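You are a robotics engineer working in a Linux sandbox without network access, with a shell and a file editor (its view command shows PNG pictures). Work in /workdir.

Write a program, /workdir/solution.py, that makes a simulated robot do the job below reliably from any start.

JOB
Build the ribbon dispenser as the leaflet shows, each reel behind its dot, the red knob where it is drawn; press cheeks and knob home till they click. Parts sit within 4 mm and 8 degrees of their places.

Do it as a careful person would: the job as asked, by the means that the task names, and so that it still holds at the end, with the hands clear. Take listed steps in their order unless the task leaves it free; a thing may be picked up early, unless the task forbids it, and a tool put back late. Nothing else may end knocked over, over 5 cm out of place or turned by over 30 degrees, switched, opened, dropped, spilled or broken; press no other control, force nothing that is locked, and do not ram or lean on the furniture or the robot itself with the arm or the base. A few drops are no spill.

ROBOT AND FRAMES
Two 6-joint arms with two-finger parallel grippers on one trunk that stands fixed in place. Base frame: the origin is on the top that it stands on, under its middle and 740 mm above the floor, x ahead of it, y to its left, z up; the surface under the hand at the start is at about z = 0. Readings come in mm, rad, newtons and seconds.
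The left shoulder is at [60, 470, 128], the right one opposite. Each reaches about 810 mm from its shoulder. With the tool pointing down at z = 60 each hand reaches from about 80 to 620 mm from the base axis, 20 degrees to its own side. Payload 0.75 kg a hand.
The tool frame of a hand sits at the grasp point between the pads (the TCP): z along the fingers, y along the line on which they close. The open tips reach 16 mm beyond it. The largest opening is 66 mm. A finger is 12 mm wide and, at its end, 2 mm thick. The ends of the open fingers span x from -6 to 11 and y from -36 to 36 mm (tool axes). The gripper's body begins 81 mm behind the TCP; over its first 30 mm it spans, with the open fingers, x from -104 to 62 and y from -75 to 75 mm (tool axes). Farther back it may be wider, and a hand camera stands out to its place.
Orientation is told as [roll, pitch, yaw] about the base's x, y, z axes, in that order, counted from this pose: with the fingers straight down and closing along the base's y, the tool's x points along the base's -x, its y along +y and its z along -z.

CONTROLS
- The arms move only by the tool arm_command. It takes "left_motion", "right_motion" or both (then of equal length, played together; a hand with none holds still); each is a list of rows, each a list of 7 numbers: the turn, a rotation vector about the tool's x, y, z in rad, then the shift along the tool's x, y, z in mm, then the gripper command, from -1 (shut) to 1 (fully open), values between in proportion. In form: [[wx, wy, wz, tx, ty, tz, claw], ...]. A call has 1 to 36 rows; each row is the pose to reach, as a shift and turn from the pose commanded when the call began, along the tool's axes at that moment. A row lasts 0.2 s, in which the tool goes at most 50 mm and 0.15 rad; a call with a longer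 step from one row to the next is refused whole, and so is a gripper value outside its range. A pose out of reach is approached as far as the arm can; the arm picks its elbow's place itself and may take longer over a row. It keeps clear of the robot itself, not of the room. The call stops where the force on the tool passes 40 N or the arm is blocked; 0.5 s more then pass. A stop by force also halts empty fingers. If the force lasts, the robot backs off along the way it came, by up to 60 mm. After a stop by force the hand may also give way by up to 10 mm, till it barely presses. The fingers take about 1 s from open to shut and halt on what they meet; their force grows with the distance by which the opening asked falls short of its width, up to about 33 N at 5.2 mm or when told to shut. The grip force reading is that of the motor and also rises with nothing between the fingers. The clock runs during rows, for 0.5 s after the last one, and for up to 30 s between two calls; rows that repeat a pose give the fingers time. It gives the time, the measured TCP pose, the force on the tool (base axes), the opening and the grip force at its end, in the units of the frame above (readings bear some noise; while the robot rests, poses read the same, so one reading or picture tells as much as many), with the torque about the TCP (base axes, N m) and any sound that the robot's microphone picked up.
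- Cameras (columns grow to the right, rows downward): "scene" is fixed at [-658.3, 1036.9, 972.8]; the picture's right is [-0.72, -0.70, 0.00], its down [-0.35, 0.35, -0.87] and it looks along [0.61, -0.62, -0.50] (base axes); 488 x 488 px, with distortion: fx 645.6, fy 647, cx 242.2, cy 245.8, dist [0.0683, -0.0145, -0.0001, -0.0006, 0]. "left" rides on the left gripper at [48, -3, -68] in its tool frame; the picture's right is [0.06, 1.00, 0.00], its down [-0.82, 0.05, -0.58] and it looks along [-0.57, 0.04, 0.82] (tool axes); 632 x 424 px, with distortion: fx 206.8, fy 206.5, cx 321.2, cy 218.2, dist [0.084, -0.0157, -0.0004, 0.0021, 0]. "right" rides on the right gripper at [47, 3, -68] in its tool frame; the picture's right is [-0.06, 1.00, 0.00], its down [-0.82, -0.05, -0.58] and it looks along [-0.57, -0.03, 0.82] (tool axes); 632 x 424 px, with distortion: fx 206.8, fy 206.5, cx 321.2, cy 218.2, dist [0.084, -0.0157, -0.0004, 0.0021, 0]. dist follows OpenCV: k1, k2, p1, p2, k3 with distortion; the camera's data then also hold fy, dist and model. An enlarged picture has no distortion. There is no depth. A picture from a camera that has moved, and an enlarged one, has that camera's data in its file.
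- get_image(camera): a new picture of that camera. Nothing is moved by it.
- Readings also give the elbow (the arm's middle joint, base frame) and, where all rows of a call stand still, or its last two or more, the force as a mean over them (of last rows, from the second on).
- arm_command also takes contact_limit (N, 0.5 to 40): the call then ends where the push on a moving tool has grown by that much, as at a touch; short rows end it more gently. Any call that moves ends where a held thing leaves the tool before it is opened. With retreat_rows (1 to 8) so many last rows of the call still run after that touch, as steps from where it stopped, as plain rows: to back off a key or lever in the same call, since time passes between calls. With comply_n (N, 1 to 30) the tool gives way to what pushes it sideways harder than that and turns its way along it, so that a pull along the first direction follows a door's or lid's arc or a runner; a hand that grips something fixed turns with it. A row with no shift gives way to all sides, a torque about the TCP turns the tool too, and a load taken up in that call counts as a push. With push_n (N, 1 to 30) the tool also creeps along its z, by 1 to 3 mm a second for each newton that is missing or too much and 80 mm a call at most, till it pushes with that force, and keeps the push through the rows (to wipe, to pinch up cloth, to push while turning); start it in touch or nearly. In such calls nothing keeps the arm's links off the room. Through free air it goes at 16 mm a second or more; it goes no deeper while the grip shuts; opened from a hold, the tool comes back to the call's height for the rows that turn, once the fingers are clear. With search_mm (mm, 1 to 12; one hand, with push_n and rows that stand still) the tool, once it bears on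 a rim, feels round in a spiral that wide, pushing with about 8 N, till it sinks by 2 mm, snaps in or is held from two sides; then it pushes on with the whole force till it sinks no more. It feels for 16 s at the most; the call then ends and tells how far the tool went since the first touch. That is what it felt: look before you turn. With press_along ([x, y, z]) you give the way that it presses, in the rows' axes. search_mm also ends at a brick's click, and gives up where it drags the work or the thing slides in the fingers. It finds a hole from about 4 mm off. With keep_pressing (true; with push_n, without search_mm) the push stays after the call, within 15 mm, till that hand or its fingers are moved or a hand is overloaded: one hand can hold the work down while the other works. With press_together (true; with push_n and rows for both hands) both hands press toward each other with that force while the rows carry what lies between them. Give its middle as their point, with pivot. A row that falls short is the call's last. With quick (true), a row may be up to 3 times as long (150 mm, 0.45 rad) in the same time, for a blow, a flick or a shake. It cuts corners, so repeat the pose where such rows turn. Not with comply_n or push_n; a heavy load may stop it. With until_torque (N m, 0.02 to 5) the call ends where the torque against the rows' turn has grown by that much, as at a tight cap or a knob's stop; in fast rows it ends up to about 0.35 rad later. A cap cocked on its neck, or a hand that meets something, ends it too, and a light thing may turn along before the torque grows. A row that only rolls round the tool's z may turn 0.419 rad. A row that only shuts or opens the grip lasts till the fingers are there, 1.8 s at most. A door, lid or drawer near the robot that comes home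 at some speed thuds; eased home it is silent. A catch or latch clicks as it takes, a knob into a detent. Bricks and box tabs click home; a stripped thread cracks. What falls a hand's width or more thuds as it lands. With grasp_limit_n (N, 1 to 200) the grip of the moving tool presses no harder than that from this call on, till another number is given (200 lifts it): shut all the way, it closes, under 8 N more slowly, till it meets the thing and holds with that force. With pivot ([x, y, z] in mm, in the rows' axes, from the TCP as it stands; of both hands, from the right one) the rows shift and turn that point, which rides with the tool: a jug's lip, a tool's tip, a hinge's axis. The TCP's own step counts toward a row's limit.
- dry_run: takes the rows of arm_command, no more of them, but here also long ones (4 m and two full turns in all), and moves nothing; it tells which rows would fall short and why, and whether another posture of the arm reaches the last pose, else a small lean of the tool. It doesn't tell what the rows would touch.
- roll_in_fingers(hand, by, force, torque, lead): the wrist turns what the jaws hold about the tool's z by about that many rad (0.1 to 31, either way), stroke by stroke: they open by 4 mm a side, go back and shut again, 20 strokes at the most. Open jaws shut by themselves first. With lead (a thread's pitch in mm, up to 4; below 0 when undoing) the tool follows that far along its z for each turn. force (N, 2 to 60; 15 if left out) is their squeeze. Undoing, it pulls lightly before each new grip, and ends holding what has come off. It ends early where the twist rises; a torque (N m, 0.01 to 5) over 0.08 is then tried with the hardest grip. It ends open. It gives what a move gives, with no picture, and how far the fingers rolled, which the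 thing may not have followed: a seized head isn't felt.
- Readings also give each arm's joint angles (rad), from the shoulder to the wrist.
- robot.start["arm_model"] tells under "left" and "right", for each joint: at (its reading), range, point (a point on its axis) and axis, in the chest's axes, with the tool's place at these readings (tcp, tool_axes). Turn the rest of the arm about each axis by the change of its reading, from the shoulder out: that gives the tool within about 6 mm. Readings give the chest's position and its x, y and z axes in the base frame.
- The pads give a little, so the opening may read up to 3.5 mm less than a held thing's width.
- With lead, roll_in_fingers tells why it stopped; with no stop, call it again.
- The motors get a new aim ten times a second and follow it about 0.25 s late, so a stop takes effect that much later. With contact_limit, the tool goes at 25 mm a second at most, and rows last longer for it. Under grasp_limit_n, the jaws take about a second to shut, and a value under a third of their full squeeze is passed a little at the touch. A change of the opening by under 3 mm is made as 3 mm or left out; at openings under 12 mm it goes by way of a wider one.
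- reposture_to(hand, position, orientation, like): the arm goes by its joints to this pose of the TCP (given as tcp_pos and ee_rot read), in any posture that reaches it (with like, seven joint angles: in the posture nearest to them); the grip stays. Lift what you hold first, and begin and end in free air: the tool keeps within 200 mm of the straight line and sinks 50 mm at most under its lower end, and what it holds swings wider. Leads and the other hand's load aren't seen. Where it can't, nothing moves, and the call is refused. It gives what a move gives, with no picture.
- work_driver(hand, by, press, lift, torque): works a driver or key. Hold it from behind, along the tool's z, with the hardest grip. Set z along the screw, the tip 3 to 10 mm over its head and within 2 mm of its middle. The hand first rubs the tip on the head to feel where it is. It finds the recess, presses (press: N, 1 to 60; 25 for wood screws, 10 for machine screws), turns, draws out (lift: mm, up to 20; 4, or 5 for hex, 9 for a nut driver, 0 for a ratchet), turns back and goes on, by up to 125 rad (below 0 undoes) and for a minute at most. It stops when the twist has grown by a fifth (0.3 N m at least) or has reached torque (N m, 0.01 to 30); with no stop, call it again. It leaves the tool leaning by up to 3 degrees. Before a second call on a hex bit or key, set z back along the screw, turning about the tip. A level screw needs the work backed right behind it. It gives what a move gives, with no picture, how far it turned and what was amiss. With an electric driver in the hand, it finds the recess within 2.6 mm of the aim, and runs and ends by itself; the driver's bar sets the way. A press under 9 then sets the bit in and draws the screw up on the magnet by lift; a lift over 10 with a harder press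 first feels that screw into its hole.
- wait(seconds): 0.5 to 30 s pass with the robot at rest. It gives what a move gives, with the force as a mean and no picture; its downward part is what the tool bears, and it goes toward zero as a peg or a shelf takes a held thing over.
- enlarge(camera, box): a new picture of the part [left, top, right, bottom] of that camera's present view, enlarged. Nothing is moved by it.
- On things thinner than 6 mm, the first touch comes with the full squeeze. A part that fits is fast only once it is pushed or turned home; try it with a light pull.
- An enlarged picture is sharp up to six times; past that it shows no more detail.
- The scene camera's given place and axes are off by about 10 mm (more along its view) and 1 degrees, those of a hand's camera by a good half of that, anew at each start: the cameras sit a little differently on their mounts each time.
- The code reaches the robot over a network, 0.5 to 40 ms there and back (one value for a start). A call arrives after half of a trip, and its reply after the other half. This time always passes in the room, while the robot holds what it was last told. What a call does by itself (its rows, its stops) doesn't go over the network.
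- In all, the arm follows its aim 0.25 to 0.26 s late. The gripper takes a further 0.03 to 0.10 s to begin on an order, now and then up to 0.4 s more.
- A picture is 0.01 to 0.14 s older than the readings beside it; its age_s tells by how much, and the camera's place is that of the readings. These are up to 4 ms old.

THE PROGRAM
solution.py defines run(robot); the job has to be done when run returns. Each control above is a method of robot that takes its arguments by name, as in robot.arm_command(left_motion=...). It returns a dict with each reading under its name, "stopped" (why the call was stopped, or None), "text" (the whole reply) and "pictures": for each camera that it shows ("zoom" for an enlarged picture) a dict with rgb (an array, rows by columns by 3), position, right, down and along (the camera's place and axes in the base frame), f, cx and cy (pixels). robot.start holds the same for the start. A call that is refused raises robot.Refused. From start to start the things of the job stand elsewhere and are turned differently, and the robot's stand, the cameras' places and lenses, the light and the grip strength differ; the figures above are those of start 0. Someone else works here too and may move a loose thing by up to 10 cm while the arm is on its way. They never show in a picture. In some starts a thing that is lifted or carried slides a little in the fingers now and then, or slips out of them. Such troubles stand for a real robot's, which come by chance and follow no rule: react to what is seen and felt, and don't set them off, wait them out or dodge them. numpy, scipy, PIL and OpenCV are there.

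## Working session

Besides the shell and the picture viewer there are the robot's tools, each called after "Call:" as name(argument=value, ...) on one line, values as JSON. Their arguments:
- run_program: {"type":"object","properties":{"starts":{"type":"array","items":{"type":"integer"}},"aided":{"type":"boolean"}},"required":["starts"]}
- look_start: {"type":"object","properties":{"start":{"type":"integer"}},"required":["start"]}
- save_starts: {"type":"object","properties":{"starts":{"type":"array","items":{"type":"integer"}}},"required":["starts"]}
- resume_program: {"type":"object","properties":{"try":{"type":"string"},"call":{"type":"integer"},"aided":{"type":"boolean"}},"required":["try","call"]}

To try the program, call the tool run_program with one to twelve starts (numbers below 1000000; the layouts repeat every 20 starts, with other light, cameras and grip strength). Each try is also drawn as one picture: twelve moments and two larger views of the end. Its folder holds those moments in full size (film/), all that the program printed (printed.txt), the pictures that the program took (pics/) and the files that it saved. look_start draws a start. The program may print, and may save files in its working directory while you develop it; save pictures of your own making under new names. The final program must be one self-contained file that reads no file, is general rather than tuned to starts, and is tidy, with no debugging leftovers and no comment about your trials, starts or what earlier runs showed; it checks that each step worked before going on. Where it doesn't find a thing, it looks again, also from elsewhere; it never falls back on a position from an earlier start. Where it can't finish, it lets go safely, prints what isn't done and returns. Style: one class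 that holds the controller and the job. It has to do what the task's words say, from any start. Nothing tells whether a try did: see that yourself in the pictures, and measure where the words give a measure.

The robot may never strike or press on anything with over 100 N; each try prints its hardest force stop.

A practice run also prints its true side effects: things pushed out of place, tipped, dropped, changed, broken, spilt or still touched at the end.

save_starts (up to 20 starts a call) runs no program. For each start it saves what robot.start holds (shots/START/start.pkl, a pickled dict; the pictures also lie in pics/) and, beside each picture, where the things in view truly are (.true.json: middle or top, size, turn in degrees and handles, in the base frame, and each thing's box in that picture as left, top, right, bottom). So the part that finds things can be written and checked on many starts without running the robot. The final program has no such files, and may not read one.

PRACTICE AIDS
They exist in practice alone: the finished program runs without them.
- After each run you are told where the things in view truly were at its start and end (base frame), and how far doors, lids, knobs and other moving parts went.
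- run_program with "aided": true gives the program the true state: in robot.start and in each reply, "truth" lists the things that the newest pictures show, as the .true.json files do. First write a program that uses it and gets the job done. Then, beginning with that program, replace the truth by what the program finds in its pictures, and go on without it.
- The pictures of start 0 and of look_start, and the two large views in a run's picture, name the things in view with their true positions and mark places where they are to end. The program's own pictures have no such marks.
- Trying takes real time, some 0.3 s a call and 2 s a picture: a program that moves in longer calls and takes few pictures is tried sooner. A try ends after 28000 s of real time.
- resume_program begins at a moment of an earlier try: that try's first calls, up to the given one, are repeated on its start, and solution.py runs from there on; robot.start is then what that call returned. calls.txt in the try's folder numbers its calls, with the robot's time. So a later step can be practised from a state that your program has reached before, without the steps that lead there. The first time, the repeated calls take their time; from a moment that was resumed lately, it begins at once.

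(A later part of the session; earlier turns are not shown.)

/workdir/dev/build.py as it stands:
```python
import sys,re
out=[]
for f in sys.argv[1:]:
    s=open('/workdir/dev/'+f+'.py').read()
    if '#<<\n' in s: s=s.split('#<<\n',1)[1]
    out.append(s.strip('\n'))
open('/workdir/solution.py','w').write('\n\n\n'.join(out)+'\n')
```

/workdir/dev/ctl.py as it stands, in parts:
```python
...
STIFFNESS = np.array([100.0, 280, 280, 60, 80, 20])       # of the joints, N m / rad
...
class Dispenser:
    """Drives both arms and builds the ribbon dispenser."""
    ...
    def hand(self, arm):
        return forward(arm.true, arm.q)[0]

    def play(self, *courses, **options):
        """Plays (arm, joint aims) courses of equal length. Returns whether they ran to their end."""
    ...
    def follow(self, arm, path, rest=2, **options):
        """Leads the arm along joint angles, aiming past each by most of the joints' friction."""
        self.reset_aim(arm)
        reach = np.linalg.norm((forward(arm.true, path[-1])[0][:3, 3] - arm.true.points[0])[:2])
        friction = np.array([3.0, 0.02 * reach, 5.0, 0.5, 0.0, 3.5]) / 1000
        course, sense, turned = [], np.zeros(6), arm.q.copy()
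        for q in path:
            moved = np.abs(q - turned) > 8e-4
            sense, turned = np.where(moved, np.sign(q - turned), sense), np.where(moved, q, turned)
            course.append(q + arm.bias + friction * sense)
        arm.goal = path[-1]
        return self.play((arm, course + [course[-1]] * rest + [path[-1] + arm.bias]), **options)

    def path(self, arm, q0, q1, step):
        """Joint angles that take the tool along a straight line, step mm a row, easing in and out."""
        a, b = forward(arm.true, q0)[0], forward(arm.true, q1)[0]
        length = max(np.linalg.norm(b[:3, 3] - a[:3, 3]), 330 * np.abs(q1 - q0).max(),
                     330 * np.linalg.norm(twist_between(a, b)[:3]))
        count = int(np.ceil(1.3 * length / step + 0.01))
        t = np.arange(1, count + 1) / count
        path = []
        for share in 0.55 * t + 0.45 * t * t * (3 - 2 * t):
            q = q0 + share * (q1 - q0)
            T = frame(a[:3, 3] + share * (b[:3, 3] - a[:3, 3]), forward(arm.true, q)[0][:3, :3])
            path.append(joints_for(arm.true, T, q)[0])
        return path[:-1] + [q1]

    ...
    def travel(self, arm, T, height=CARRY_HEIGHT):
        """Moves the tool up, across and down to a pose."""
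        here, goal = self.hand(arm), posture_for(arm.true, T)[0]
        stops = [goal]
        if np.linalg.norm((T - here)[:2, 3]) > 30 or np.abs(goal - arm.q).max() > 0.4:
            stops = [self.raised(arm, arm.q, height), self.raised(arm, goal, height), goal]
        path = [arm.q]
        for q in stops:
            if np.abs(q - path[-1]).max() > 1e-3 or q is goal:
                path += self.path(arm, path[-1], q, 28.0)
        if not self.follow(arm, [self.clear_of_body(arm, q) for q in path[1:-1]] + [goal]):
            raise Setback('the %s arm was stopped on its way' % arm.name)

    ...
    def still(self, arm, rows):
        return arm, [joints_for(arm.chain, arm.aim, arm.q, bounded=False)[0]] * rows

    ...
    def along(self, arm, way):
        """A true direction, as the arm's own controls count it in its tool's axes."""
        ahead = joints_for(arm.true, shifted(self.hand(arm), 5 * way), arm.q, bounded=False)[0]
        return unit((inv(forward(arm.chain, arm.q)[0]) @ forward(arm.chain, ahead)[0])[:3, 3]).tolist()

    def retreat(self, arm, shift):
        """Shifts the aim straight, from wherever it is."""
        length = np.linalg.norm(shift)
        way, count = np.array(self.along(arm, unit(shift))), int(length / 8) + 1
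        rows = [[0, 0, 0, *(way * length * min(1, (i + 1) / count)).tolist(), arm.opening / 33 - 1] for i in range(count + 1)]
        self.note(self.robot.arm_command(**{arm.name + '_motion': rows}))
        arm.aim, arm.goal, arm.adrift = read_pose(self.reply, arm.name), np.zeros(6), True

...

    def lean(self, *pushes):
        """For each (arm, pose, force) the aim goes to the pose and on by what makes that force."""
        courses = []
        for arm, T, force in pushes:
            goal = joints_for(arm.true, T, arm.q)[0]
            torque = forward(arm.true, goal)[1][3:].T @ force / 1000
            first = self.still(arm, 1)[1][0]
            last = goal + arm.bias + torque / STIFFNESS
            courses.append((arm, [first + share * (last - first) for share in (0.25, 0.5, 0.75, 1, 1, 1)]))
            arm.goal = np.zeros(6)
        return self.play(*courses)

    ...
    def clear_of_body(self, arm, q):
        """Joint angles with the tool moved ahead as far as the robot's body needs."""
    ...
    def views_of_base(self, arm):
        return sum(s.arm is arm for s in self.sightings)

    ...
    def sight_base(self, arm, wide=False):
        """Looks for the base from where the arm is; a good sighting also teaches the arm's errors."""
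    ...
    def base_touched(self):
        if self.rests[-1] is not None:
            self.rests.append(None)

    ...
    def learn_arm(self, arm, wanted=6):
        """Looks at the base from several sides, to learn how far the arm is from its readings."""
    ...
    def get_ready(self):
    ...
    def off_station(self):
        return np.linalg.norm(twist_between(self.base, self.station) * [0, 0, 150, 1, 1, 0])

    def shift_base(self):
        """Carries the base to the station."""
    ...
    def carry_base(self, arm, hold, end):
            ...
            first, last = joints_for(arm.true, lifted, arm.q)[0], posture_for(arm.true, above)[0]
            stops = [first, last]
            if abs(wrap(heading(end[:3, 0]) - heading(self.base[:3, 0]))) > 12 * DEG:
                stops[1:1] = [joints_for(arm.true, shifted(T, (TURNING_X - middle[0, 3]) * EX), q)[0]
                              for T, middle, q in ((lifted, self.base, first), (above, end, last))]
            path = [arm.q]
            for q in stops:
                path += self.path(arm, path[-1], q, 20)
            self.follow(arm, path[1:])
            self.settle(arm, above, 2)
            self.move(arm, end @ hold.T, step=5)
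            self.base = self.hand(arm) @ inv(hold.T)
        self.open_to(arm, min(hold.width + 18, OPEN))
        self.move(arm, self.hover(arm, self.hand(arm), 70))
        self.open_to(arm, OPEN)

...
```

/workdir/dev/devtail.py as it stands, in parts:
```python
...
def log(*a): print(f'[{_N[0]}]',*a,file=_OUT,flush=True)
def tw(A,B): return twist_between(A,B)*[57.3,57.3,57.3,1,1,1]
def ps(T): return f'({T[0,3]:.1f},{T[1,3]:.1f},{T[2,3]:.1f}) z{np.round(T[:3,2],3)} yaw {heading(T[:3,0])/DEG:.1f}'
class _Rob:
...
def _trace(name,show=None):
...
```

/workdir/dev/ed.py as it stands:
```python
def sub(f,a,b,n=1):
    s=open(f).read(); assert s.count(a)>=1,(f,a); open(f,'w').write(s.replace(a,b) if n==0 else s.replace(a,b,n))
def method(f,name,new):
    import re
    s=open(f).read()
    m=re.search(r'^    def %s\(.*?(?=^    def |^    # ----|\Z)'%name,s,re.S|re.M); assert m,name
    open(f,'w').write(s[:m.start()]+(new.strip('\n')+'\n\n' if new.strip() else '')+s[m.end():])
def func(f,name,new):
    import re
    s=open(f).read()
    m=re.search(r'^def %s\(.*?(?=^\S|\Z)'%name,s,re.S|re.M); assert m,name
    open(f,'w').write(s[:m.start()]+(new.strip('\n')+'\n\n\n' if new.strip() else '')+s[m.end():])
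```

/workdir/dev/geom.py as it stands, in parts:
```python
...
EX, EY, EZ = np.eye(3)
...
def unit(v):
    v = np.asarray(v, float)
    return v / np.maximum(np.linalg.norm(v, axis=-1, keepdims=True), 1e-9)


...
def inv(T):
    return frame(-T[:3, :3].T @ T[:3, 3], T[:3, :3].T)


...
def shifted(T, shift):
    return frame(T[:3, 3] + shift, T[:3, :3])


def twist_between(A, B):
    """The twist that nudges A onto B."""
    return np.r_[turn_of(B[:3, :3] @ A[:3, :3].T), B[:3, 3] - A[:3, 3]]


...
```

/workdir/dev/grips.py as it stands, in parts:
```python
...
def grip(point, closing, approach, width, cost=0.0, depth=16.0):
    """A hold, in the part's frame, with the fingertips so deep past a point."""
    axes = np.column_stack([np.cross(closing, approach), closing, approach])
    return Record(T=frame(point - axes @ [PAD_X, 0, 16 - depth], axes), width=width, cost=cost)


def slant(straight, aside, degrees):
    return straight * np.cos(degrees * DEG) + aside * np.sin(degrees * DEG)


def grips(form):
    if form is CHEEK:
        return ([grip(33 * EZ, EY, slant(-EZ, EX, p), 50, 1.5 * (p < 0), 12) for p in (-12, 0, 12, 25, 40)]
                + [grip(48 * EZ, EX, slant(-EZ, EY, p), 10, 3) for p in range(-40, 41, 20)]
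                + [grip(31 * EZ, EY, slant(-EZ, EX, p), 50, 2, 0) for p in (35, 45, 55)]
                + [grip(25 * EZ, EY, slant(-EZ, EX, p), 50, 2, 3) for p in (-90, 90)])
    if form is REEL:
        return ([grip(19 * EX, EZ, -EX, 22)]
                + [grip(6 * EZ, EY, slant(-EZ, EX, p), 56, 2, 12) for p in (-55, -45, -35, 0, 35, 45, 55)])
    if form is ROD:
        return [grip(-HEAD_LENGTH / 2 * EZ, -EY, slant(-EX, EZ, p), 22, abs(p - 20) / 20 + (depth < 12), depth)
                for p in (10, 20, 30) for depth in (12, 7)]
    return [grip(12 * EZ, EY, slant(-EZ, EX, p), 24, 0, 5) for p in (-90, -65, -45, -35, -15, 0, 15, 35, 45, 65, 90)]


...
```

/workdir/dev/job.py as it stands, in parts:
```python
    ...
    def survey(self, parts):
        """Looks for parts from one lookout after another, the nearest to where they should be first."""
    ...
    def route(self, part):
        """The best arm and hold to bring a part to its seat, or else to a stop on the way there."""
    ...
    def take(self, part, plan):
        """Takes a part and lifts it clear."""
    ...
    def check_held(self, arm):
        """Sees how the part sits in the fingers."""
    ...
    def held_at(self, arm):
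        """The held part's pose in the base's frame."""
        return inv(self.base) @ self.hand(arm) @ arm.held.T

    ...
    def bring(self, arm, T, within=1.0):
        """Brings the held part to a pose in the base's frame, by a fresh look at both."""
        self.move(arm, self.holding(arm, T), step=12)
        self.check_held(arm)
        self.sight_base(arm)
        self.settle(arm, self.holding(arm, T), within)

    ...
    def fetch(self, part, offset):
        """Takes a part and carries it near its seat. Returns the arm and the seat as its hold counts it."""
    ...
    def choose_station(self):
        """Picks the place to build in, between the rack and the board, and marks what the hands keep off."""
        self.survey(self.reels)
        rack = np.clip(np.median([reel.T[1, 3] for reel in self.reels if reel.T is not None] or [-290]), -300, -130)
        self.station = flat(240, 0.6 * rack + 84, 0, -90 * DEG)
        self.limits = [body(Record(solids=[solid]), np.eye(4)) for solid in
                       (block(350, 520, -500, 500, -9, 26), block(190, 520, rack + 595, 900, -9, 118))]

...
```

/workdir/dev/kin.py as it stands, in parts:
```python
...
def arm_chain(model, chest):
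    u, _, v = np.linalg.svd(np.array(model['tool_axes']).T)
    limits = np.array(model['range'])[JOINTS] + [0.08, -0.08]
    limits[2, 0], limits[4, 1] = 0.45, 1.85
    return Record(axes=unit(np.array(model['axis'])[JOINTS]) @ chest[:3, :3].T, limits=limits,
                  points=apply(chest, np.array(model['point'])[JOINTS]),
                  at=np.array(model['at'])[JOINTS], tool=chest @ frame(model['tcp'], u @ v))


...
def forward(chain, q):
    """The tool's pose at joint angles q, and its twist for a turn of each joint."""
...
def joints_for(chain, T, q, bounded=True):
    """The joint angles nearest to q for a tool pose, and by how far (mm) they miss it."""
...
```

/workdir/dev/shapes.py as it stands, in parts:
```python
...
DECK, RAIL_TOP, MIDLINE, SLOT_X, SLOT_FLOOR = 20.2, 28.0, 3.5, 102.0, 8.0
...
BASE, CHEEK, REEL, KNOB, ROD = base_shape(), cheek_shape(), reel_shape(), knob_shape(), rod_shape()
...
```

```bash
cd /workdir/dev; python3 - <<'E'
from ed import *
sub('kin.py','limits[2, 0], limits[4, 1] = 0.45, 1.85','limits[0, 1], limits[2, 0], limits[4, 1] = 1.32, 0.45, 1.85')
method('ctl.py','clear_of_body','')
sub('ctl.py','self.follow(arm, [self.clear_of_body(arm, q) for q in path[1:-1]] + [goal])','self.follow(arm, path[1:])')
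sub('ctl.py','''        arm.goal = path[-1]
        return self.play((arm, course + [course[-1]] * rest + [path[-1] + arm.bias]), **options)
''','''        arm.goal = path[-1]
        return self.play((arm, self.spaced(arm, course + [course[-1]] * rest + [path[-1] + arm.bias])), **options)

    def spaced(self, arm, course):
        """The course, with aims put in where a step would be too long for a row."""
        aims, here = [self.aimed(arm)], arm.aim
        for q in course:
            last, here = here, forward(arm.chain, q)[0]
            step = twist_between(last, here)
            count = 1 + int(max(np.linalg.norm(step[:3]) / 0.135, np.linalg.norm(step[3:]) / 45))
            aims += list(np.linspace(aims[-1], q, count + 1)[1:])
        return aims[1:]

    def aimed(self, arm):
        return joints_for(arm.chain, arm.aim, arm.q, bounded=False)[0]
''')
sub('ctl.py','return arm, [joints_for(arm.chain, arm.aim, arm.q, bounded=False)[0]] * rows','return arm, [self.aimed(arm)] * rows')
sub('ctl.py','first = self.still(arm, 1)[1][0]','first = self.aimed(arm)')
sub('ctl.py','''    def lean(self''','''    def give(self, arm, force):
        """How far (mm) the tool gives way to a force."""
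        J = forward(arm.true, arm.q)[1][3:]
        return J @ (J.T @ force / 1000 / STIFFNESS)

    def lean(self''')
sub('grips.py','[grip(48 * EZ, EX, slant(-EZ, EY, p), 10, 3) for p in range(-40, 41, 20)]','[grip(38 * EZ, EX, slant(-EZ, EY, p), 10, 3) for p in range(-40, 41, 20)]')
E
cat > e9.py <<'E'
#<<
_trace('resight',lambda s,r,arm,p:ps(p.T))
_grips=grips
def exp(j):
    global grips
    rng=np.random.default_rng(int(abs(j.robot.start['left_tcp_pos'][0])*1000))
    face=rng.random()<0.6
    grips=lambda form:[g for g in _grips(form) if form is not CHEEK or (g.width==10)==face]
    j.get_ready(); j.choose_station()
    if j.off_station()>20: j.shift_base()
    for arm in j.arms:
        if j.views_of_base(arm)<6: j.learn_arm(arm)
    j.survey(j.cheeks)
    part=j.cheeks[int(rng.random()<.5)]
    plan=j.route(part); log('plan',face,part.name,plan.final,plan.arm.name,ps(plan.start.T@plan.hold.T),ps(plan.end.T@plan.hold.T))
    j.take(part,plan)
    for k in range(12):
        arm,seat=j.fetch(part,50*EZ); mode=(k+int(face))%3; h0=arm.held.T.copy()
        g=j.give(arm,EZ); side=g*[1,1,0]/g[2]; share=(0,.5,1)[mode]
        off=-(1-share)*j.give(arm,6.5*EZ)*[1,1,0]
        j.bring(arm,shifted(seat,(DECK-SLOT_FLOOR+2)*EZ+j.base[:3,:3].T@off))
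        j.base_touched(); t0=j.reply['time_s']; p0=j.hand(arm)[:3,3]; c=j.clicks; b0=j.base.copy()
        j.play(j.still(arm,3),push_n=8,press_along=j.along(arm,-unit(EZ+share*side)),search_mm=3)
        bears=bool(j.reply['stopped']); dt=j.reply['time_s']-t0; p1=j.hand(arm)[:3,3]
        j.check_held(arm); j.sight_base(arm)
        log('TRIAL','face' if face else 'edge',arm.name,'mode',mode,bears,round(dt,1),'miss',tw(seat,j.held_at(arm)),'hinge',round(tw(h0,arm.held.T)[1],1),'off',off[:2],'went',p1-p0,'base',tw(b0,j.base)[2:5],'SNAP'*(j.clicks>c))
        if j.clicks>c: break
        j.retreat(arm,40*EZ); j.check_held(arm)
        if abs(tw(inv(arm.held.hold.T),arm.held.T)[1])>20: log('TOO TILTED'); break
def run(robot):
    j=Dispenser(_Rob(robot))
    try: exp(j)
    except Exception: log(_tb.format_exc()); print('FAILED')
E
python3 build.py geom kin fit shapes find grips ctl job devtail e9
```

```text
(no output)
```

Call:
run_program(starts=[2,6,11,12,13,22,26,31,32,33])

```text
start 2: the program ran to its end; ended at 512 s after 291 calls; force stops 0; side effects: ribbon cheek is still touched; picture: runs/022_start2/film.png
truly, at the start (base frame, mm): dispenser base middle [218.0, -37.0, 14.0], turned -150.0 degrees; satin reel middle [421.0, -218.0, 36.0], turned -180.0 degrees; satin reel middle [421.0, -106.0, 36.0], turned -180.0 degrees; satin reel middle [421.0, -274.0, 36.0], turned -180.0 degrees; satin reel middle [421.0, -162.0, 36.0], turned -180.0 degrees; dispenser rod middle [384.0, 141.0, 27.0], turned 0.0 degrees; end cheek middle [463.0, 120.0, 39.0], turned -90.0 degrees; end cheek middle [463.0, 45.0, 39.0], turned -90.0 degrees; rod knob middle [483.0, 189.0, 19.0], turned -2.0 degrees; parts board middle [430.0, 140.0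, 14.0], turned -90.0 degrees; reel rack middle [420.0, -190.0, 8.0], turned -90.0 degrees; dispenser leaflet middle [630.0, -36.0, 133.0], turned -89.0 degrees
truly, at the end (base frame, mm): dispenser base middle [235.0, 9.0, 14.0], turned -88.0 degrees; satin reel middle [421.0, -218.0, 36.0], turned -180.0 degrees; satin reel middle [421.0, -106.0, 36.0], turned -180.0 degrees; satin reel middle [421.0, -274.0, 36.0], turned -180.0 degrees; satin reel middle [421.0, -162.0, 36.0], turned -180.0 degrees; dispenser rod middle [384.0, 140.0, 27.0], turned 0.0 degrees; end cheek middle [463.0, 119.0, 39.0], turned -90.0 degrees; end cheek middle [242.0, 117.0, 71.0], turned 92.0 degrees; rod knob middle [483.0, 188.0, 19.0], turned -2.0 degrees; parts board middle [430.0, 139.0, 14.0], turned -90.0 degrees; checked napkin middle [309.0, -633.0, 20.0], its own corners [[237.0, -584.0, 1.0], [278.0, -693.0, 1.0], [277.0, -669.0, 38.0], [365.0, -513.0, 3.0]], 22% lying open; reel rack middle [420.0, -190.0, 8.0], turned -90.0 degrees; dispenser leaflet middle [630.0, -36.0, 133.0], turned -89.0 degrees; teal t-shirt middle [330.0, 523.0, 36.0], its own corners (two of the hem, then the upper outer ends) [[335.0, 444.0, 5.0], [327.0, 516.0, 5.0], [429.0, 572.0, 5.0], [254.0, 468.0, 5.0]], the middle of its top edge [353.0, 607.0, 9.0], 20% lying open; washing tub middle [340.0, 520.0, 35.0], turned 0.0 degrees

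start 6: the program ran to its end; ended at 532 s after 283 calls; force stops 0; side effects: ribbon base is still touched; ribbon cheek is still touched; picture: runs/022_start6/film.png
truly, at the start (base frame, mm): dispenser base middle [218.0, -69.0, 14.0], turned -102.0 degrees; satin reel middle [421.0, -318.0, 36.0], turned 180.0 degrees; satin reel middle [421.0, -206.0, 36.0], turned 180.0 degrees; satin reel middle [421.0, -374.0, 36.0], turned 180.0 degrees; satin reel middle [421.0, -262.0, 36.0], turned 180.0 degrees; dispenser rod middle [377.0, 35.0, 27.0], turned 4.0 degrees; end cheek middle [457.0, 19.0, 39.0], turned -86.0 degrees; end cheek middle [462.0, -56.0, 39.0], turned -86.0 degrees; rod knob middle [463.0, 175.0, 19.0], turned -169.0 degrees; reel rack middle [420.0, -290.0, 8.0], turned -90.0 degrees; parts board middle [422.0, 37.0, 14.0], turned -86.0 degrees; dispenser leaflet middle [622.0, -143.0, 133.0], turned -88.0 degrees; teal t-shirt middle [331.0, 423.0, 36.0], its own corners (two of the hem, then the upper outer ends) [[335.0, 344.0, 5.0], [327.0, 416.0, 5.0], [429.0, 472.0, 5.0], [254.0, 368.0, 5.0]], the middle of its top edge [354.0, 507.0, 9.0], 20% lying open; washing tub middle [340.0, 420.0, 35.0], turned 0.0 degrees
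truly, at the end (base frame, mm): dispenser base middle [236.0, -121.0, 14.0], turned -89.0 degrees; satin reel middle [421.0, -318.0, 36.0], turned 180.0 degrees; satin reel middle [421.0, -206.0, 36.0], turned 180.0 degrees; satin reel middle [421.0, -374.0, 36.0], turned 180.0 degrees; satin reel middle [421.0, -262.0, 36.0], turned 180.0 degrees; dispenser rod middle [377.0, 34.0, 27.0], turned 4.0 degrees; end cheek middle [457.0, 18.0, 39.0], turned -86.0 degrees; end cheek middle [236.0, -20.0, 39.0], turned -88.0 degrees; rod knob middle [464.0, 175.0, 19.0], turned -169.0 degrees; parts board middle [422.0, 36.0, 14.0], turned -86.0 degrees; teal t-shirt middle [331.0, 423.0, 36.0], its own corners (two of the hem, then the upper outer ends) [[335.0, 344.0, 5.0], [327.0, 416.0, 5.0], [429.0, 472.0, 5.0], [254.0, 368.0, 5.0]], the middle of its top edge [354.0, 507.0, 9.0], 20% lying open; washing tub middle [340.0, 420.0, 35.0], turned 0.0 degrees; reel rack middle [420.0, -290.0, 8.0], turned -90.0 degrees; dispenser leaflet middle [622.0, -143.0, 133.0], turned -88.0 degrees

start 11: the program ran to its end; ended at 450 s after 264 calls; force stops 0; side effects: ribbon cheek is still touched; picture: runs/022_start11/film.png
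truly, at the start (base frame, mm): dispenser base middle [277.0, -35.0, 14.0], turned -83.0 degrees; satin reel middle [421.0, -168.0, 36.0], turned -180.0 degrees; satin reel middle [421.0, -56.0, 36.0], turned -180.0 degrees; satin reel middle [421.0, -224.0, 36.0], turned -180.0 degrees; satin reel middle [421.0, -112.0, 36.0], turned -180.0 degrees; dispenser rod middle [384.0, 191.0, 27.0], turned 0.0 degrees; end cheek middle [463.0, 170.0, 39.0], turned -90.0 degrees; end cheek middle [463.0, 95.0, 39.0], turned -90.0 degrees; rod knob middle [469.0, 291.0, 19.0], turned -80.0 degrees; parts board middle [430.0, 190.0, 14.0], turned -90.0 degrees; reel rack middle [420.0, -140.0, 8.0], turned -90.0 degrees; dispenser leaflet middle [626.0, 7.0, 133.0], turned -89.0 degrees; teal t-shirt middle [330.0, 573.0, 36.0], its own corners (two of the hem, then the upper outer ends) [[335.0, 494.0, 5.0], [327.0, 566.0, 5.0], [429.0, 622.0, 5.0], [254.0, 518.0, 5.0]], the middle of its top edge [353.0, 657.0, 9.0], 20% lying open; washing tub middle [340.0, 570.0, 35.0], turned 0.0 degrees
truly, at the end (base frame, mm): dispenser base middle [234.0, -8.0, 14.0], turned -92.0 degrees; satin reel middle [421.0, -168.0, 36.0], turned -180.0 degrees; satin reel middle [421.0, -56.0, 36.0], turned -180.0 degrees; satin reel middle [421.0, -224.0, 36.0], turned -180.0 degrees; satin reel middle [421.0, -112.0, 36.0], turned -180.0 degrees; dispenser rod middle [384.0, 193.0, 27.0], turned 0.0 degrees; end cheek middle [463.0, 172.0, 39.0], turned -90.0 degrees; end cheek middle [233.0, -110.0, 39.0], turned 87.0 degrees; rod knob middle [468.0, 293.0, 19.0], turned -80.0 degrees; reel rack middle [420.0, -140.0, 8.0], turned -90.0 degrees; teal t-shirt middle [330.0, 573.0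, 36.0], its own corners (two of the hem, then the upper outer ends) [[335.0, 494.0, 5.0], [327.0, 566.0, 5.0], [429.0, 622.0, 5.0], [254.0, 518.0, 5.0]], the middle of its top edge [353.0, 657.0, 9.0], 20% lying open; washing tub middle [340.0, 570.0, 35.0], turned 0.0 degrees; parts board middle [430.0, 192.0, 14.0], turned -90.0 degrees; dispenser leaflet middle [626.0, 7.0, 133.0], turned -89.0 degrees

start 12: the program ran to its end; ended at 149 s after 62 calls; force stops 0; side effects: none; picture: runs/022_start12/film.png
truly, at the start (base frame, mm): dispenser base middle [224.0, 39.0, 14.0], turned -86.0 degrees; satin reel middle [421.0, -218.0, 36.0], turned -180.0 degrees; satin reel middle [421.0, -106.0, 36.0], turned -180.0 degrees; satin reel middle [421.0, -274.0, 36.0], turned -180.0 degrees; satin reel middle [421.0, -162.0, 36.0], turned -180.0 degrees; dispenser rod middle [388.0, 140.0, 27.0], turned 0.0 degrees; end cheek middle [467.0, 119.0, 39.0], turned -90.0 degrees; end cheek middle [468.0, 44.0, 39.0], turned -90.0 degrees; rod knob middle [466.0, 240.0, 19.0], turned -56.0 degrees; reel rack middle [420.0, -190.0, 8.0], turned -90.0 degrees; parts board middle [434.0, 139.0, 14.0], turned -90.0 degrees; dispenser leaflet middle [630.0, -39.0, 133.0], turned -89.0 degrees; teal t-shirt middle [330.0, 523.0, 36.0], its own corners (two of the hem, then the upper outer ends) [[335.0, 444.0, 5.0], [327.0, 516.0, 5.0], [429.0, 572.0, 5.0], [254.0, 468.0, 5.0]], the middle of its top edge [353.0, 607.0, 9.0], 20% lying open
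truly, at the end (base frame, mm): dispenser base middle [240.0, -23.0, 14.0], turned -90.0 degrees; satin reel middle [421.0, -218.0, 36.0], turned -180.0 degrees; satin reel middle [421.0, -106.0, 36.0], turned -180.0 degrees; satin reel middle [421.0, -274.0, 36.0], turned -180.0 degrees; satin reel middle [421.0, -162.0, 36.0], turned -180.0 degrees; dispenser rod middle [388.0, 140.0, 27.0], turned 0.0 degrees; end cheek middle [467.0, 119.0, 39.0], turned -90.0 degrees; end cheek middle [468.0, 44.0, 39.0], turned -90.0 degrees; rod knob middle [466.0, 240.0, 19.0], turned -56.0 degrees; reel rack middle [420.0, -190.0, 8.0], turned -90.0 degrees; parts board middle [434.0, 139.0, 14.0], turned -90.0 degrees; checked napkin middle [309.0, -633.0, 20.0], its own corners [[237.0, -584.0, 1.0], [278.0, -693.0, 1.0], [277.0, -669.0, 38.0], [365.0, -513.0, 3.0]], 22% lying open; dispenser leaflet middle [630.0, -39.0, 133.0], turned -89.0 degrees
FAILED

start 13: the program ran to its end; ended at 441 s after 225 calls; force stops 0; side effects: ribbon cheek is still touched; picture: runs/022_start13/film.png
truly, at the start (base frame, mm): dispenser base middle [253.0, -42.0, 14.0], turned -102.0 degrees; satin reel middle [421.0, -218.0, 36.0], turned 180.0 degrees; satin reel middle [421.0, -106.0, 36.0], turned 180.0 degrees; satin reel middle [421.0, -274.0, 36.0], turned 180.0 degrees; satin reel middle [421.0, -162.0, 36.0], turned 180.0 degrees; dispenser rod middle [384.0, 141.0, 27.0], turned 0.0 degrees; end cheek middle [463.0, 120.0, 39.0], turned -90.0 degrees; end cheek middle [463.0, 45.0, 39.0], turned -90.0 degrees; rod knob middle [461.0, 222.0, 19.0], turned 75.0 degrees; parts board middle [430.0, 140.0, 14.0], turned -90.0 degrees; reel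 rack middle [420.0, -190.0, 8.0], turned -90.0 degrees; dispenser leaflet middle [623.0, -50.0, 133.0], turned -88.0 degrees; teal t-shirt middle [331.0, 523.0, 36.0], its own corners (two of the hem, then the upper outer ends) [[335.0, 444.0, 5.0], [327.0, 516.0, 5.0], [429.0, 572.0, 5.0], [254.0, 468.0, 5.0]], the middle of its top edge [354.0, 607.0, 9.0], 20% lying open; washing tub middle [340.0, 520.0, 35.0], turned 0.0 degrees
truly, at the end (base frame, mm): dispenser base middle [242.0, 12.0, 14.0], turned -89.0 degrees; satin reel middle [421.0, -218.0, 36.0], turned 180.0 degrees; satin reel middle [421.0, -106.0, 36.0], turned 180.0 degrees; satin reel middle [421.0, -274.0, 36.0], turned 180.0 degrees; satin reel middle [421.0, -162.0, 36.0], turned 180.0 degrees; dispenser rod middle [384.0, 141.0, 27.0], turned 0.0 degrees; end cheek middle [463.0, 120.0, 39.0], turned -90.0 degrees; end cheek middle [244.0, 114.0, 39.0], turned 91.0 degrees; rod knob middle [461.0, 222.0, 19.0], turned 75.0 degrees; parts board middle [430.0, 140.0, 14.0], turned -90.0 degrees; checked napkin middle [309.0, -634.0, 20.0], its own corners [[237.0, -585.0, 1.0], [278.0, -693.0, 1.0], [277.0, -670.0, 38.0], [365.0, -513.0, 3.0]], 22% lying open; reel rack middle [420.0, -190.0, 8.0], turned -90.0 degrees; dispenser leaflet middle [623.0, -50.0, 133.0], turned -88.0 degrees; washing tub middle [340.0, 520.0, 35.0], turned 0.0 degrees; teal t-shirt middle [331.0, 523.0, 36.0], its own corners (two of the hem, then the upper outer ends) [[335.0, 444.0, 5.0], [327.0, 516.0, 5.0], [429.0, 572.0, 5.0], [254.0, 468.0, 5.0]], the middle of its top edge [354.0, 607.0, 9.0], 20% lying open

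start 22: the program ran to its end; ended at 155 s after 62 calls; force stops 0; side effects: none; picture: runs/022_start22/film.png
truly, at the start (base frame, mm): dispenser base middle [218.0, -37.0, 14.0], turned -150.0 degrees; satin reel middle [421.0, -218.0, 36.0], turned -180.0 degrees; satin reel middle [421.0, -106.0, 36.0], turned -180.0 degrees; satin reel middle [421.0, -274.0, 36.0], turned -180.0 degrees; satin reel middle [421.0, -162.0, 36.0], turned -180.0 degrees; dispenser rod middle [384.0, 141.0, 27.0], turned 0.0 degrees; end cheek middle [463.0, 120.0, 39.0], turned -90.0 degrees; end cheek middle [463.0, 45.0, 39.0], turned -90.0 degrees; rod knob middle [483.0, 189.0, 19.0], turned -2.0 degrees; reel rack middle [420.0, -190.0, 8.0], turned -90.0 degrees; parts board middle [430.0, 140.0, 14.0], turned -90.0 degrees; dispenser leaflet middle [630.0, -36.0, 133.0], turned -89.0 degrees; teal t-shirt middle [330.0, 523.0, 36.0], its own corners (two of the hem, then the upper outer ends) [[335.0, 444.0, 5.0], [327.0, 516.0, 5.0], [429.0, 572.0, 5.0], [254.0, 468.0, 5.0]], the middle of its top edge [353.0, 607.0, 9.0], 20% lying open; washing tub middle [340.0, 520.0, 35.0], turned 0.0 degrees
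truly, at the end (base frame, mm): dispenser base middle [230.0, -30.0, 14.0], turned -90.0 degrees; satin reel middle [421.0, -218.0, 36.0], turned -180.0 degrees; satin reel middle [421.0, -106.0, 36.0], turned -180.0 degrees; satin reel middle [421.0, -274.0, 36.0], turned -180.0 degrees; satin reel middle [421.0, -162.0, 36.0], turned -180.0 degrees; dispenser rod middle [384.0, 141.0, 27.0], turned 0.0 degrees; end cheek middle [463.0, 120.0, 39.0], turned -90.0 degrees; end cheek middle [463.0, 45.0, 39.0], turned -90.0 degrees; rod knob middle [483.0, 189.0, 19.0], turned -2.0 degrees; reel rack middle [420.0, -190.0, 8.0], turned -90.0 degrees; parts board middle [430.0, 140.0, 14.0], turned -90.0 degrees; checked napkin middle [309.0, -633.0, 20.0], its own corners [[237.0, -584.0, 1.0], [278.0, -693.0, 1.0], [277.0, -669.0, 38.0], [365.0, -513.0, 3.0]], 22% lying open; dispenser leaflet middle [630.0, -36.0, 133.0], turned -89.0 degrees
FAILED

start 26: the program ran to its end; ended at 294 s after 153 calls; force stops 0; side effects: ribbon cheek is still touched; picture: runs/022_start26/film.png
truly, at the start (base frame, mm): dispenser base middle [218.0, -69.0, 14.0], turned -102.0 degrees; satin reel middle [421.0, -318.0, 36.0], turned -180.0 degrees; satin reel middle [421.0, -206.0, 36.0], turned -180.0 degrees; satin reel middle [421.0, -374.0, 36.0], turned -180.0 degrees; satin reel middle [421.0, -262.0, 36.0], turned -180.0 degrees; dispenser rod middle [377.0, 35.0, 27.0], turned 4.0 degrees; end cheek middle [457.0, 19.0, 39.0], turned -86.0 degrees; end cheek middle [462.0, -56.0, 39.0], turned -86.0 degrees; rod knob middle [463.0, 176.0, 19.0], turned -169.0 degrees; parts board middle [422.0, 37.0, 14.0], turned -86.0 degrees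; reel rack middle [420.0, -290.0, 8.0], turned -90.0 degrees; dispenser leaflet middle [622.0, -143.0, 133.0], turned -88.0 degrees; teal t-shirt middle [330.0, 423.0, 36.0], its own corners (two of the hem, then the upper outer ends) [[335.0, 344.0, 5.0], [327.0, 416.0, 5.0], [429.0, 472.0, 5.0], [254.0, 368.0, 5.0]], the middle of its top edge [354.0, 507.0, 9.0], 20% lying open; washing tub middle [340.0, 420.0, 35.0], turned 0.0 degrees
truly, at the end (base frame, mm): dispenser base middle [241.0, -83.0, 14.0], turned -90.0 degrees; satin reel middle [421.0, -318.0, 36.0], turned -180.0 degrees; satin reel middle [421.0, -206.0, 36.0], turned -180.0 degrees; satin reel middle [421.0, -374.0, 36.0], turned -180.0 degrees; satin reel middle [421.0, -262.0, 36.0], turned -180.0 degrees; dispenser rod middle [377.0, 35.0, 27.0], turned 4.0 degrees; end cheek middle [248.0, 28.0, 65.0], turned -89.0 degrees; end cheek middle [462.0, -56.0, 39.0], turned -86.0 degrees; rod knob middle [463.0, 176.0, 19.0], turned -169.0 degrees; parts board middle [422.0, 37.0, 14.0], turned -86.0 degrees; reel rack middle [420.0, -290.0, 8.0], turned -90.0 degrees; checked napkin middle [309.0, -733.0, 20.0], its own corners [[237.0, -684.0, 1.0], [278.0, -793.0, 1.0], [277.0, -769.0, 38.0], [365.0, -613.0, 3.0]], 22% lying open; teal t-shirt middle [330.0, 423.0, 36.0], its own corners (two of the hem, then the upper outer ends) [[335.0, 344.0, 5.0], [327.0, 416.0, 5.0], [429.0, 472.0, 5.0], [254.0, 368.0, 5.0]], the middle of its top edge [354.0, 507.0, 9.0], 20% lying open; washing tub middle [340.0, 420.0, 35.0], turned 0.0 degrees; dispenser leaflet middle [622.0, -143.0, 133.0], turned -88.0 degrees

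start 31: the program ran to its end; ended at 196 s after 124 calls; force stops 0; side effects: none; picture: runs/022_start31/film.png
truly, at the start (base frame, mm): dispenser base middle [277.0, -35.0, 14.0], turned -83.0 degrees; satin reel middle [421.0, -168.0, 36.0], turned -180.0 degrees; satin reel middle [421.0, -56.0, 36.0], turned -180.0 degrees; satin reel middle [421.0, -224.0, 36.0], turned -180.0 degrees; satin reel middle [421.0, -112.0, 36.0], turned -180.0 degrees; dispenser rod middle [384.0, 191.0, 27.0], turned 0.0 degrees; end cheek middle [463.0, 170.0, 39.0], turned -90.0 degrees; end cheek middle [463.0, 95.0, 39.0], turned -90.0 degrees; rod knob middle [469.0, 291.0, 19.0], turned -80.0 degrees; reel rack middle [420.0, -140.0, 8.0], turned -90.0 degrees; parts board middle [430.0, 190.0, 14.0], turned -90.0 degrees; dispenser leaflet middle [626.0, 7.0, 133.0], turned -89.0 degrees
truly, at the end (base frame, mm): dispenser base middle [277.0, -35.0, 14.0], turned -83.0 degrees; satin reel middle [421.0, -168.0, 36.0], turned -180.0 degrees; satin reel middle [421.0, -56.0, 36.0], turned -180.0 degrees; satin reel middle [421.0, -224.0, 36.0], turned -180.0 degrees; satin reel middle [421.0, -112.0, 36.0], turned -180.0 degrees; dispenser rod middle [384.0, 191.0, 27.0], turned 0.0 degrees; end cheek middle [463.0, 170.0, 39.0], turned -90.0 degrees; end cheek middle [463.0, 95.0, 39.0], turned -90.0 degrees; rod knob middle [469.0, 291.0, 19.0], turned -80.0 degrees; reel rack middle [420.0, -140.0, 8.0], turned -90.0 degrees; teal t-shirt middle [330.0, 573.0, 36.0], its own corners (two of the hem, then the upper outer ends) [[335.0, 494.0, 5.0], [327.0, 566.0, 5.0], [429.0, 622.0, 5.0], [254.0, 518.0, 5.0]], the middle of its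 top edge [353.0, 657.0, 9.0], 20% lying open; washing tub middle [340.0, 570.0, 35.0], turned 0.0 degrees; parts board middle [430.0, 190.0, 14.0], turned -90.0 degrees; dispenser leaflet middle [626.0, 7.0, 133.0], turned -89.0 degrees
FAILED

start 32: the program ran to its end; ended at 290 s after 138 calls; force stops 0; side effects: ribbon cheek is still touched; picture: runs/022_start32/film.png
truly, at the start (base frame, mm): dispenser base middle [224.0, 39.0, 14.0], turned -86.0 degrees; satin reel middle [421.0, -218.0, 36.0], turned -180.0 degrees; satin reel middle [421.0, -106.0, 36.0], turned -180.0 degrees; satin reel middle [421.0, -274.0, 36.0], turned -180.0 degrees; satin reel middle [421.0, -162.0, 36.0], turned -180.0 degrees; dispenser rod middle [388.0, 140.0, 27.0], turned 0.0 degrees; end cheek middle [467.0, 119.0, 39.0], turned -90.0 degrees; end cheek middle [468.0, 44.0, 39.0], turned -90.0 degrees; rod knob middle [466.0, 240.0, 19.0], turned -56.0 degrees; parts board middle [434.0, 139.0, 14.0], turned -90.0 degrees; reel rack middle [420.0, -190.0, 8.0], turned -90.0 degrees; dispenser leaflet middle [630.0, -39.0, 133.0], turned -89.0 degrees; teal t-shirt middle [330.0, 523.0, 36.0], its own corners (two of the hem, then the upper outer ends) [[335.0, 444.0, 5.0], [327.0, 516.0, 5.0], [429.0, 572.0, 5.0], [254.0, 468.0, 5.0]], the middle of its top edge [353.0, 607.0, 9.0], 20% lying open; washing tub middle [340.0, 520.0, 35.0], turned 0.0 degrees
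truly, at the end (base frame, mm): dispenser base middle [242.0, -34.0, 14.0], turned -90.0 degrees; satin reel middle [421.0, -218.0, 36.0], turned -180.0 degrees; satin reel middle [421.0, -106.0, 36.0], turned -180.0 degrees; satin reel middle [421.0, -274.0, 36.0], turned -180.0 degrees; satin reel middle [421.0, -162.0, 36.0], turned -180.0 degrees; dispenser rod middle [388.0, 139.0, 27.0], turned 0.0 degrees; end cheek middle [245.0, -137.0, 39.0], turned -90.0 degrees; end cheek middle [468.0, 44.0, 39.0], turned -90.0 degrees; rod knob middle [466.0, 240.0, 19.0], turned -56.0 degrees; reel rack middle [420.0, -190.0, 8.0], turned -90.0 degrees; teal t-shirt middle [330.0, 523.0, 36.0], its own corners (two of the hem, then the upper outer ends) [[335.0, 444.0, 5.0], [327.0, 516.0, 5.0], [429.0, 572.0, 5.0], [254.0, 468.0, 5.0]], the middle of its top edge [353.0, 607.0, 9.0], 20% lying open; washing tub middle [340.0, 520.0, 35.0], turned 0.0 degrees; parts board middle [434.0, 139.0, 14.0], turned -90.0 degrees; dispenser leaflet middle [630.0, -39.0, 133.0], turned -89.0 degrees

start 33: the program ran to its end; ended at 288 s after 138 calls; force stops 0; side effects: ribbon cheek is still touched; picture: runs/022_start33/film.png
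truly, at the start (base frame, mm): dispenser base middle [253.0, -42.0, 14.0], turned -102.0 degrees; satin reel middle [421.0, -218.0, 36.0], turned -180.0 degrees; satin reel middle [421.0, -106.0, 36.0], turned -180.0 degrees; satin reel middle [421.0, -274.0, 36.0], turned -180.0 degrees; satin reel middle [421.0, -162.0, 36.0], turned -180.0 degrees; dispenser rod middle [384.0, 141.0, 27.0], turned 0.0 degrees; end cheek middle [463.0, 120.0, 39.0], turned -90.0 degrees; end cheek middle [463.0, 45.0, 39.0], turned -90.0 degrees; rod knob middle [461.0, 222.0, 19.0], turned 75.0 degrees; reel rack middle [420.0, -190.0, 8.0], turned -90.0 degrees; parts board middle [430.0, 140.0, 14.0], turned -90.0 degrees; dispenser leaflet middle [623.0, -49.0, 133.0], turned -88.0 degrees; teal t-shirt middle [330.0, 523.0, 36.0], its own corners (two of the hem, then the upper outer ends) [[335.0, 444.0, 5.0], [327.0, 516.0, 5.0], [429.0, 572.0, 5.0], [254.0, 468.0, 5.0]], the middle of its top edge [353.0, 607.0, 9.0], 20% lying open; washing tub middle [340.0, 520.0, 35.0], turned 0.0 degrees
truly, at the end (base frame, mm): dispenser base middle [244.0, -19.0, 14.0], turned -91.0 degrees; satin reel middle [421.0, -218.0, 36.0], turned -180.0 degrees; satin reel middle [421.0, -106.0, 36.0], turned -180.0 degrees; satin reel middle [421.0, -274.0, 36.0], turned -180.0 degrees; satin reel middle [421.0, -162.0, 36.0], turned -180.0 degrees; dispenser rod middle [384.0, 141.0, 27.0], turned 0.0 degrees; end cheek middle [245.0, -122.0, 39.0], turned -92.0 degrees; end cheek middle [463.0, 45.0, 39.0], turned -90.0 degrees; rod knob middle [461.0, 222.0, 19.0], turned 75.0 degrees; reel rack middle [420.0, -190.0, 8.0], turned -90.0 degrees; checked napkin middle [309.0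, -633.0, 20.0], its own corners [[237.0, -584.0, 1.0], [278.0, -693.0, 1.0], [277.0, -669.0, 38.0], [365.0, -513.0, 3.0]], 22% lying open; parts board middle [430.0, 140.0, 14.0], turned -90.0 degrees; dispenser leaflet middle [623.0, -49.0, 133.0], turned -88.0 degrees
```

```bash
cd /workdir/runs; for d in 022_*; do echo "== $d $(grep ' plan' $d/out.txt | head -1 | cut -c1-150)"; grep 'TRIAL\|TOO' $d/out.txt | sed 's/.*TRIAL//; s/  */ /g; s/\(\.[0-9]\)[0-9]/\1/g; s/off \[[^]]*\]//; s/went \[[^]]*\]//' ; tail -2 $d/out.txt | grep -i 'error\|setback\|refused'; done
```

```text
== 022_start11 [76] plan True purple cheek False left (462.5,97.3,41.1) z[ 0.33  0.01 -0.94] yaw -178.8 (322.0,-42.8,39.0) z[ 0.   -0.34 -0.94] yaw 90.0
 face right mode 1 False 18.3 miss [ 0.6 0.9 1.1 -0.5 0.6 1.2] hinge 0.8   base [-0.0 -0.0 0.0] 
 face right mode 2 True 12.4 miss [ 1. 3.0 0.1 -0.1 0.7 1.3] hinge 0.8   base [ 0.0 -0.3 0.0] 
 face right mode 0 True 7.3 miss [-0.0 -0.9 0.3 -0.3 1.1 1.4] hinge 0.9   base [ 0. -0.2 -0.1] 
 face right mode 1 False 18.3 miss [ 0.6 0.5 1.0 -0.2 0.5 0.9] hinge 0.7   base [0.0 0.0 0.0] 
 face right mode 2 True 9.6 miss [1.3 1.7 0.0 0.0 1. 1.2] hinge 0.0   base [ 0.0 -0.0 0.0] 
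 face right mode 0 True 8.8 miss [ 0.3 -1.3 -0.0 -0.2 1.1 6.4 ] hinge 2.1   base [-0.3 -0.6 -0.0] 
 face right mode 1 True 4.8 miss [ 0.7 1.8 0.2 -0.2 0.9 1.2] hinge 1.2   base [0.0 0.0 0.2] 
 face right mode 2 False 11.3 miss [ 0.5 0.7 -1.2 0.5 -6.6 12.9] hinge 2.4   base [-0.0 -0.4 0.0] 
 face right mode 0 True 6.5 miss [ 0.0 -0.6 0.5 -0.3 1.2 2.0] hinge 1.3   base [-0.0 -0.0 0.3] 
 face right mode 1 True 2.7 miss [ 0.6 0.9 0.2 -0.1 0.6 0.8] hinge 0.9   base [-0.0 -0.0 -0.1] SNAP
== 022_start12 
<run_path>.Setback: a part has slipped from the fingers
== 022_start13 [75] plan True pink cheek True left (458.3,44.3,39.9) z[ 0.31  0.01 -0.95] yaw -0.3 (246.4,72.2,45.1) z[-0.34 -0.   -0.94] yaw -179.7
 face left mode 1 False 18.3 miss [ 0.2 -1.6 -0.2 -0.0 0.7 1.7] hinge -0.4   base [-0.0 -0.3 -0.0] 
 face left mode 2 False 18.1 miss [ 0.4 -1.8 0. -0.0 -0.9 1.8] hinge -0.4   base [ 0.0 -0. 0.2] 
 face left mode 0 True 6.0 miss [ 0.4 -0.3 -0.1 0.3 -3.5 8.2] hinge -1.4   base [ 0. -0.0 0.1] 
 face left mode 1 False 17.7 miss [ 2.5 -2.2 1.4 -0.4 -2.5 6.1] hinge -1.0   base [ 0.4 -0.4 4.5] 
 face left mode 2 False 17.9 miss [ 0.4 -2.1 -0.1 -0.0 -2.7 5.9 ] hinge -0.8   base [-0.0 -0.0 0.0] 
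 face left mode 0 False 17.9 miss [ 0.3 -1.3 0.0 -0.3 0.2 6.4] hinge -0.7   base [-0.0 -0.1 0.0] 
 face left mode 1 False 16.8 miss [-0.8 1.3 -0.9 -1.6 4.2 16.7] hinge 0.6   base [ 0.0 -0.2 -0.1] 
 face left mode 2 True 6.9 miss [-0.8 -0.3 -0.1 0.3 -0.9 1.0] hinge 1.1   base [-0.0 -0. 0.0] SNAP
== 022_start2 [77] plan True pink cheek True left (466.7,40.4,38.1) z[ 0.31  0.01 -0.95] yaw -0.2 (248.5,72.4,44.7) z[-0.34  0.   -0.94] yaw 179.7
 face left mode 1 True 10.5 miss [ 1.0 -1.3 0.4 0.3 0.4 1.6] hinge -0.4   base [-0.0 -0.0 0.1] 
 face left mode 2 True 3.1 miss [ 0.4 -1.2 -0.0 -0.1 -0.0 1.5] hinge -0.2   base [-0.0 -0.2 -0.0] 
 face left mode 0 True 4.6 miss [-0.5 -0.1 -0.5 0.2 0.3 3.5] hinge -0.3   base [-0.0 -0.1 -0.1] 
 face left mode 1 True 3.1 miss [ 0.3 -0.7 -0.5 0.1 0.6 3.7 ] hinge -0.2   base [-0.0 -0.2 0. ] 
 face left mode 2 False 18.3 miss [ 0.9 -2.1 -0.8 0.0 0.1 4.3] hinge -0.3   base [-0.0 0.0 -0.0] 
 face left mode 0 True 7.2 miss [ 1.1 -0.4 -0.1 0.2 -2.1 8.7] hinge -1.2   base [-0.0 0.0 0.0] 
 face left mode 1 False 17.7 miss [ 1.2 -0.3 0.1 0.3 -2.6 5.7] hinge -1.1   base [-0.0 0.1 0.2] 
 face left mode 2 False 17.8 miss [ 2.0 -2.5 0.7 -0.3 -0.7 6.1] hinge -0.2   base [ 0.9 -0.3 4.8 ] 
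 face left mode 0 False 17.5 miss [-0.2 -0.1 -1.1 0.1 -2.3 5.8] hinge -0.4   base [-0.0 -0.2 -0.0] 
 face left mode 1 False 18.1 miss [ 0.5 -1.4 0.0 -0.2 -0.1 6.0] hinge -0.2   base [-0.0 -0.1 0.0] 
 face left mode 2 True 4.6 miss [ 3.0 -1.6 0.6 0.4 1.9 6.3] hinge 0.0   base [ 0.0 -0.1 -0.0] 
 face left mode 0 False 17.9 miss [ 0.4 -1.5 -0.3 -0.1 1.2 6.2] hinge -0.4   base [-0.0 -0.4 -0.0] 
== 022_start22 
<run_path>.Setback: a part has slipped from the fingers
== 022_start26 [72] plan False pink cheek True left (458.6,15.0,40.2) z[ 0.01 -0.41 -0.91] yaw 94.9 (242.9,15.9,46.1) z[-0.   -0.42 -0.91] yaw 90.2
 edge left mode 0 True 3.9 miss [ 0.3 -1.1 0.1 1.6 0.1 2.3] hinge 1.0   base [ 0.0 0.2 -0.0] 
 edge left mode 1 False 17.1 miss [ -0.3 8.6 -0.9 -11.4 0.6 13.2] hinge 13.2   base [ 0.0 -0.0 -0.0] 
 edge left mode 2 True 3.8 miss [ 0.2 -2.4 -0.3 0.8 -0.3 2.3] hinge 0.7   base [-0.2 -0.6 0.4] 
 edge left mode 0 False 17.3 miss [-0.7 20.8 -0.4 -8.5 1.4 11.8] hinge 22.3   base [ 0.1 -0.2 -0.1] 
[153] TOO TILTED
== 022_start31 
<run_path>.Setback: the base could not be put in its place
== 022_start32 [72] plan True purple cheek False left (466.8,122.8,49.0) z[ 0.03 -0.05 -1.  ] yaw 178.5 (322.0,37.0,38.0) z[ 0.  0. -1.] yaw 90.0
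 face right mode 1 False 18.1 miss [-0.2 0.4 0.4 -0.3 -0.2 1.5 ] hinge -0.4   base [-0.0 -0.1 0.2 ] 
 face right mode 2 True 9.2 miss [0.6 0.9 0.0 0.0 0.2 0.5] hinge -0.2   base [-0.0 -0.0 -0.1] SNAP
== 022_start33 [74] plan False purple cheek True left (461.0,120.8,40.0) z[-0.   -0.42 -0.91] yaw 90.0 (243.3,-131.9,45.9) z[ 0.   -0.42 -0.91] yaw 90.1
 edge left mode 0 False 18.8 miss [ 0.2 -1.4 -2.9 1.3 -0.0 2.0] hinge 1.5   base [-0.1 -0.4 0.9] 
 edge left mode 1 False 17.3 miss [ 0.6 5.0 2.6 -4.0 0.4 12.8] hinge 5.3   base [ 0.1 -0.2 0.5] 
 edge left mode 2 True 13.4 miss [-0.3 -0.5 -1.4 2.4 -0.4 0.9] hinge 1.4   base [-0.4 -0.9 2.9 ] SNAP
== 022_start6 [78] plan False pink cheek True right (461.5,-55.1,43.9) z[-0.02  0.2  -0.98] yaw -86.5 (243.5,18.3,45.7) z[-0.    0.21 -0.98] yaw -90.0
 edge right mode 0 False 18.3 miss [ 0.2 -0.1 -0.6 -1.3 0.0 1.5] hinge 1.4   base [ 0.0 0.1 -0.0] 
 edge right mode 1 True 3.6 miss [ 0.3 1.6 -0.4 -1.1 -0.0 1.7] hinge 3.3   base [0.1 0.0 0.1] 
 edge right mode 2 False 18.5 miss [ 0.1 1.4 0.6 -1.1 -0.1 1.4] hinge 0.9   base [-0.0 -0.1 -0.3] 
 edge right mode 0 False 18.7 miss [-0.3 -0.0 -0.1 -1.1 0.2 1.6] hinge 1.3   base [-0.0 0.3 -0.2] 
 edge right mode 1 False 17.7 miss [ 0.5 -11.5 0.0 6.8 -0.8 13.0] hinge 14.3   base [-0.1 -0.5 -0.1] 
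 edge right mode 2 False 18.9 miss [ 0.6 1.2 -0.4 -1.2 0.3 1.9] hinge 1.1   base [-0.0 -0.9 -4.9] 
 edge right mode 0 False 18.8 miss [ 0.0 0.9 1.0 -1.3 0.1 1.7] hinge 1.1   base [-0.0 0.2 0.1] 
 edge right mode 1 False 18.7 miss [ 0.6 1. -0.2 -1.6 0.0 1.6] hinge 1.4   base [-0.0 0.1 -0.2] 
 edge right mode 2 True 3.5 miss [ 1.0 2.8 -0.3 -1.0 -0.2 1.7] hinge 0.0   base [-0.0 0.0 -0.3] 
 edge right mode 0 False 18.7 miss [-0.0 0.1 -0.0 -1.2 0.2 1.6] hinge 1.2   base [-0.0 -0.0 -0.1] 
 edge right mode 1 False 17.5 miss [ 0.4 -7.2 -1.2 6.9 -1.0 12.8] hinge 10.2   base [-0.0 -0.1 -0.0] 
 edge right mode 2 True 10.5 miss [ 0.3 2.8 0.2 -1.3 -0.2 1.1] hinge 0.1   base [ 0.1 -0.7 -3.1] SNAP
```

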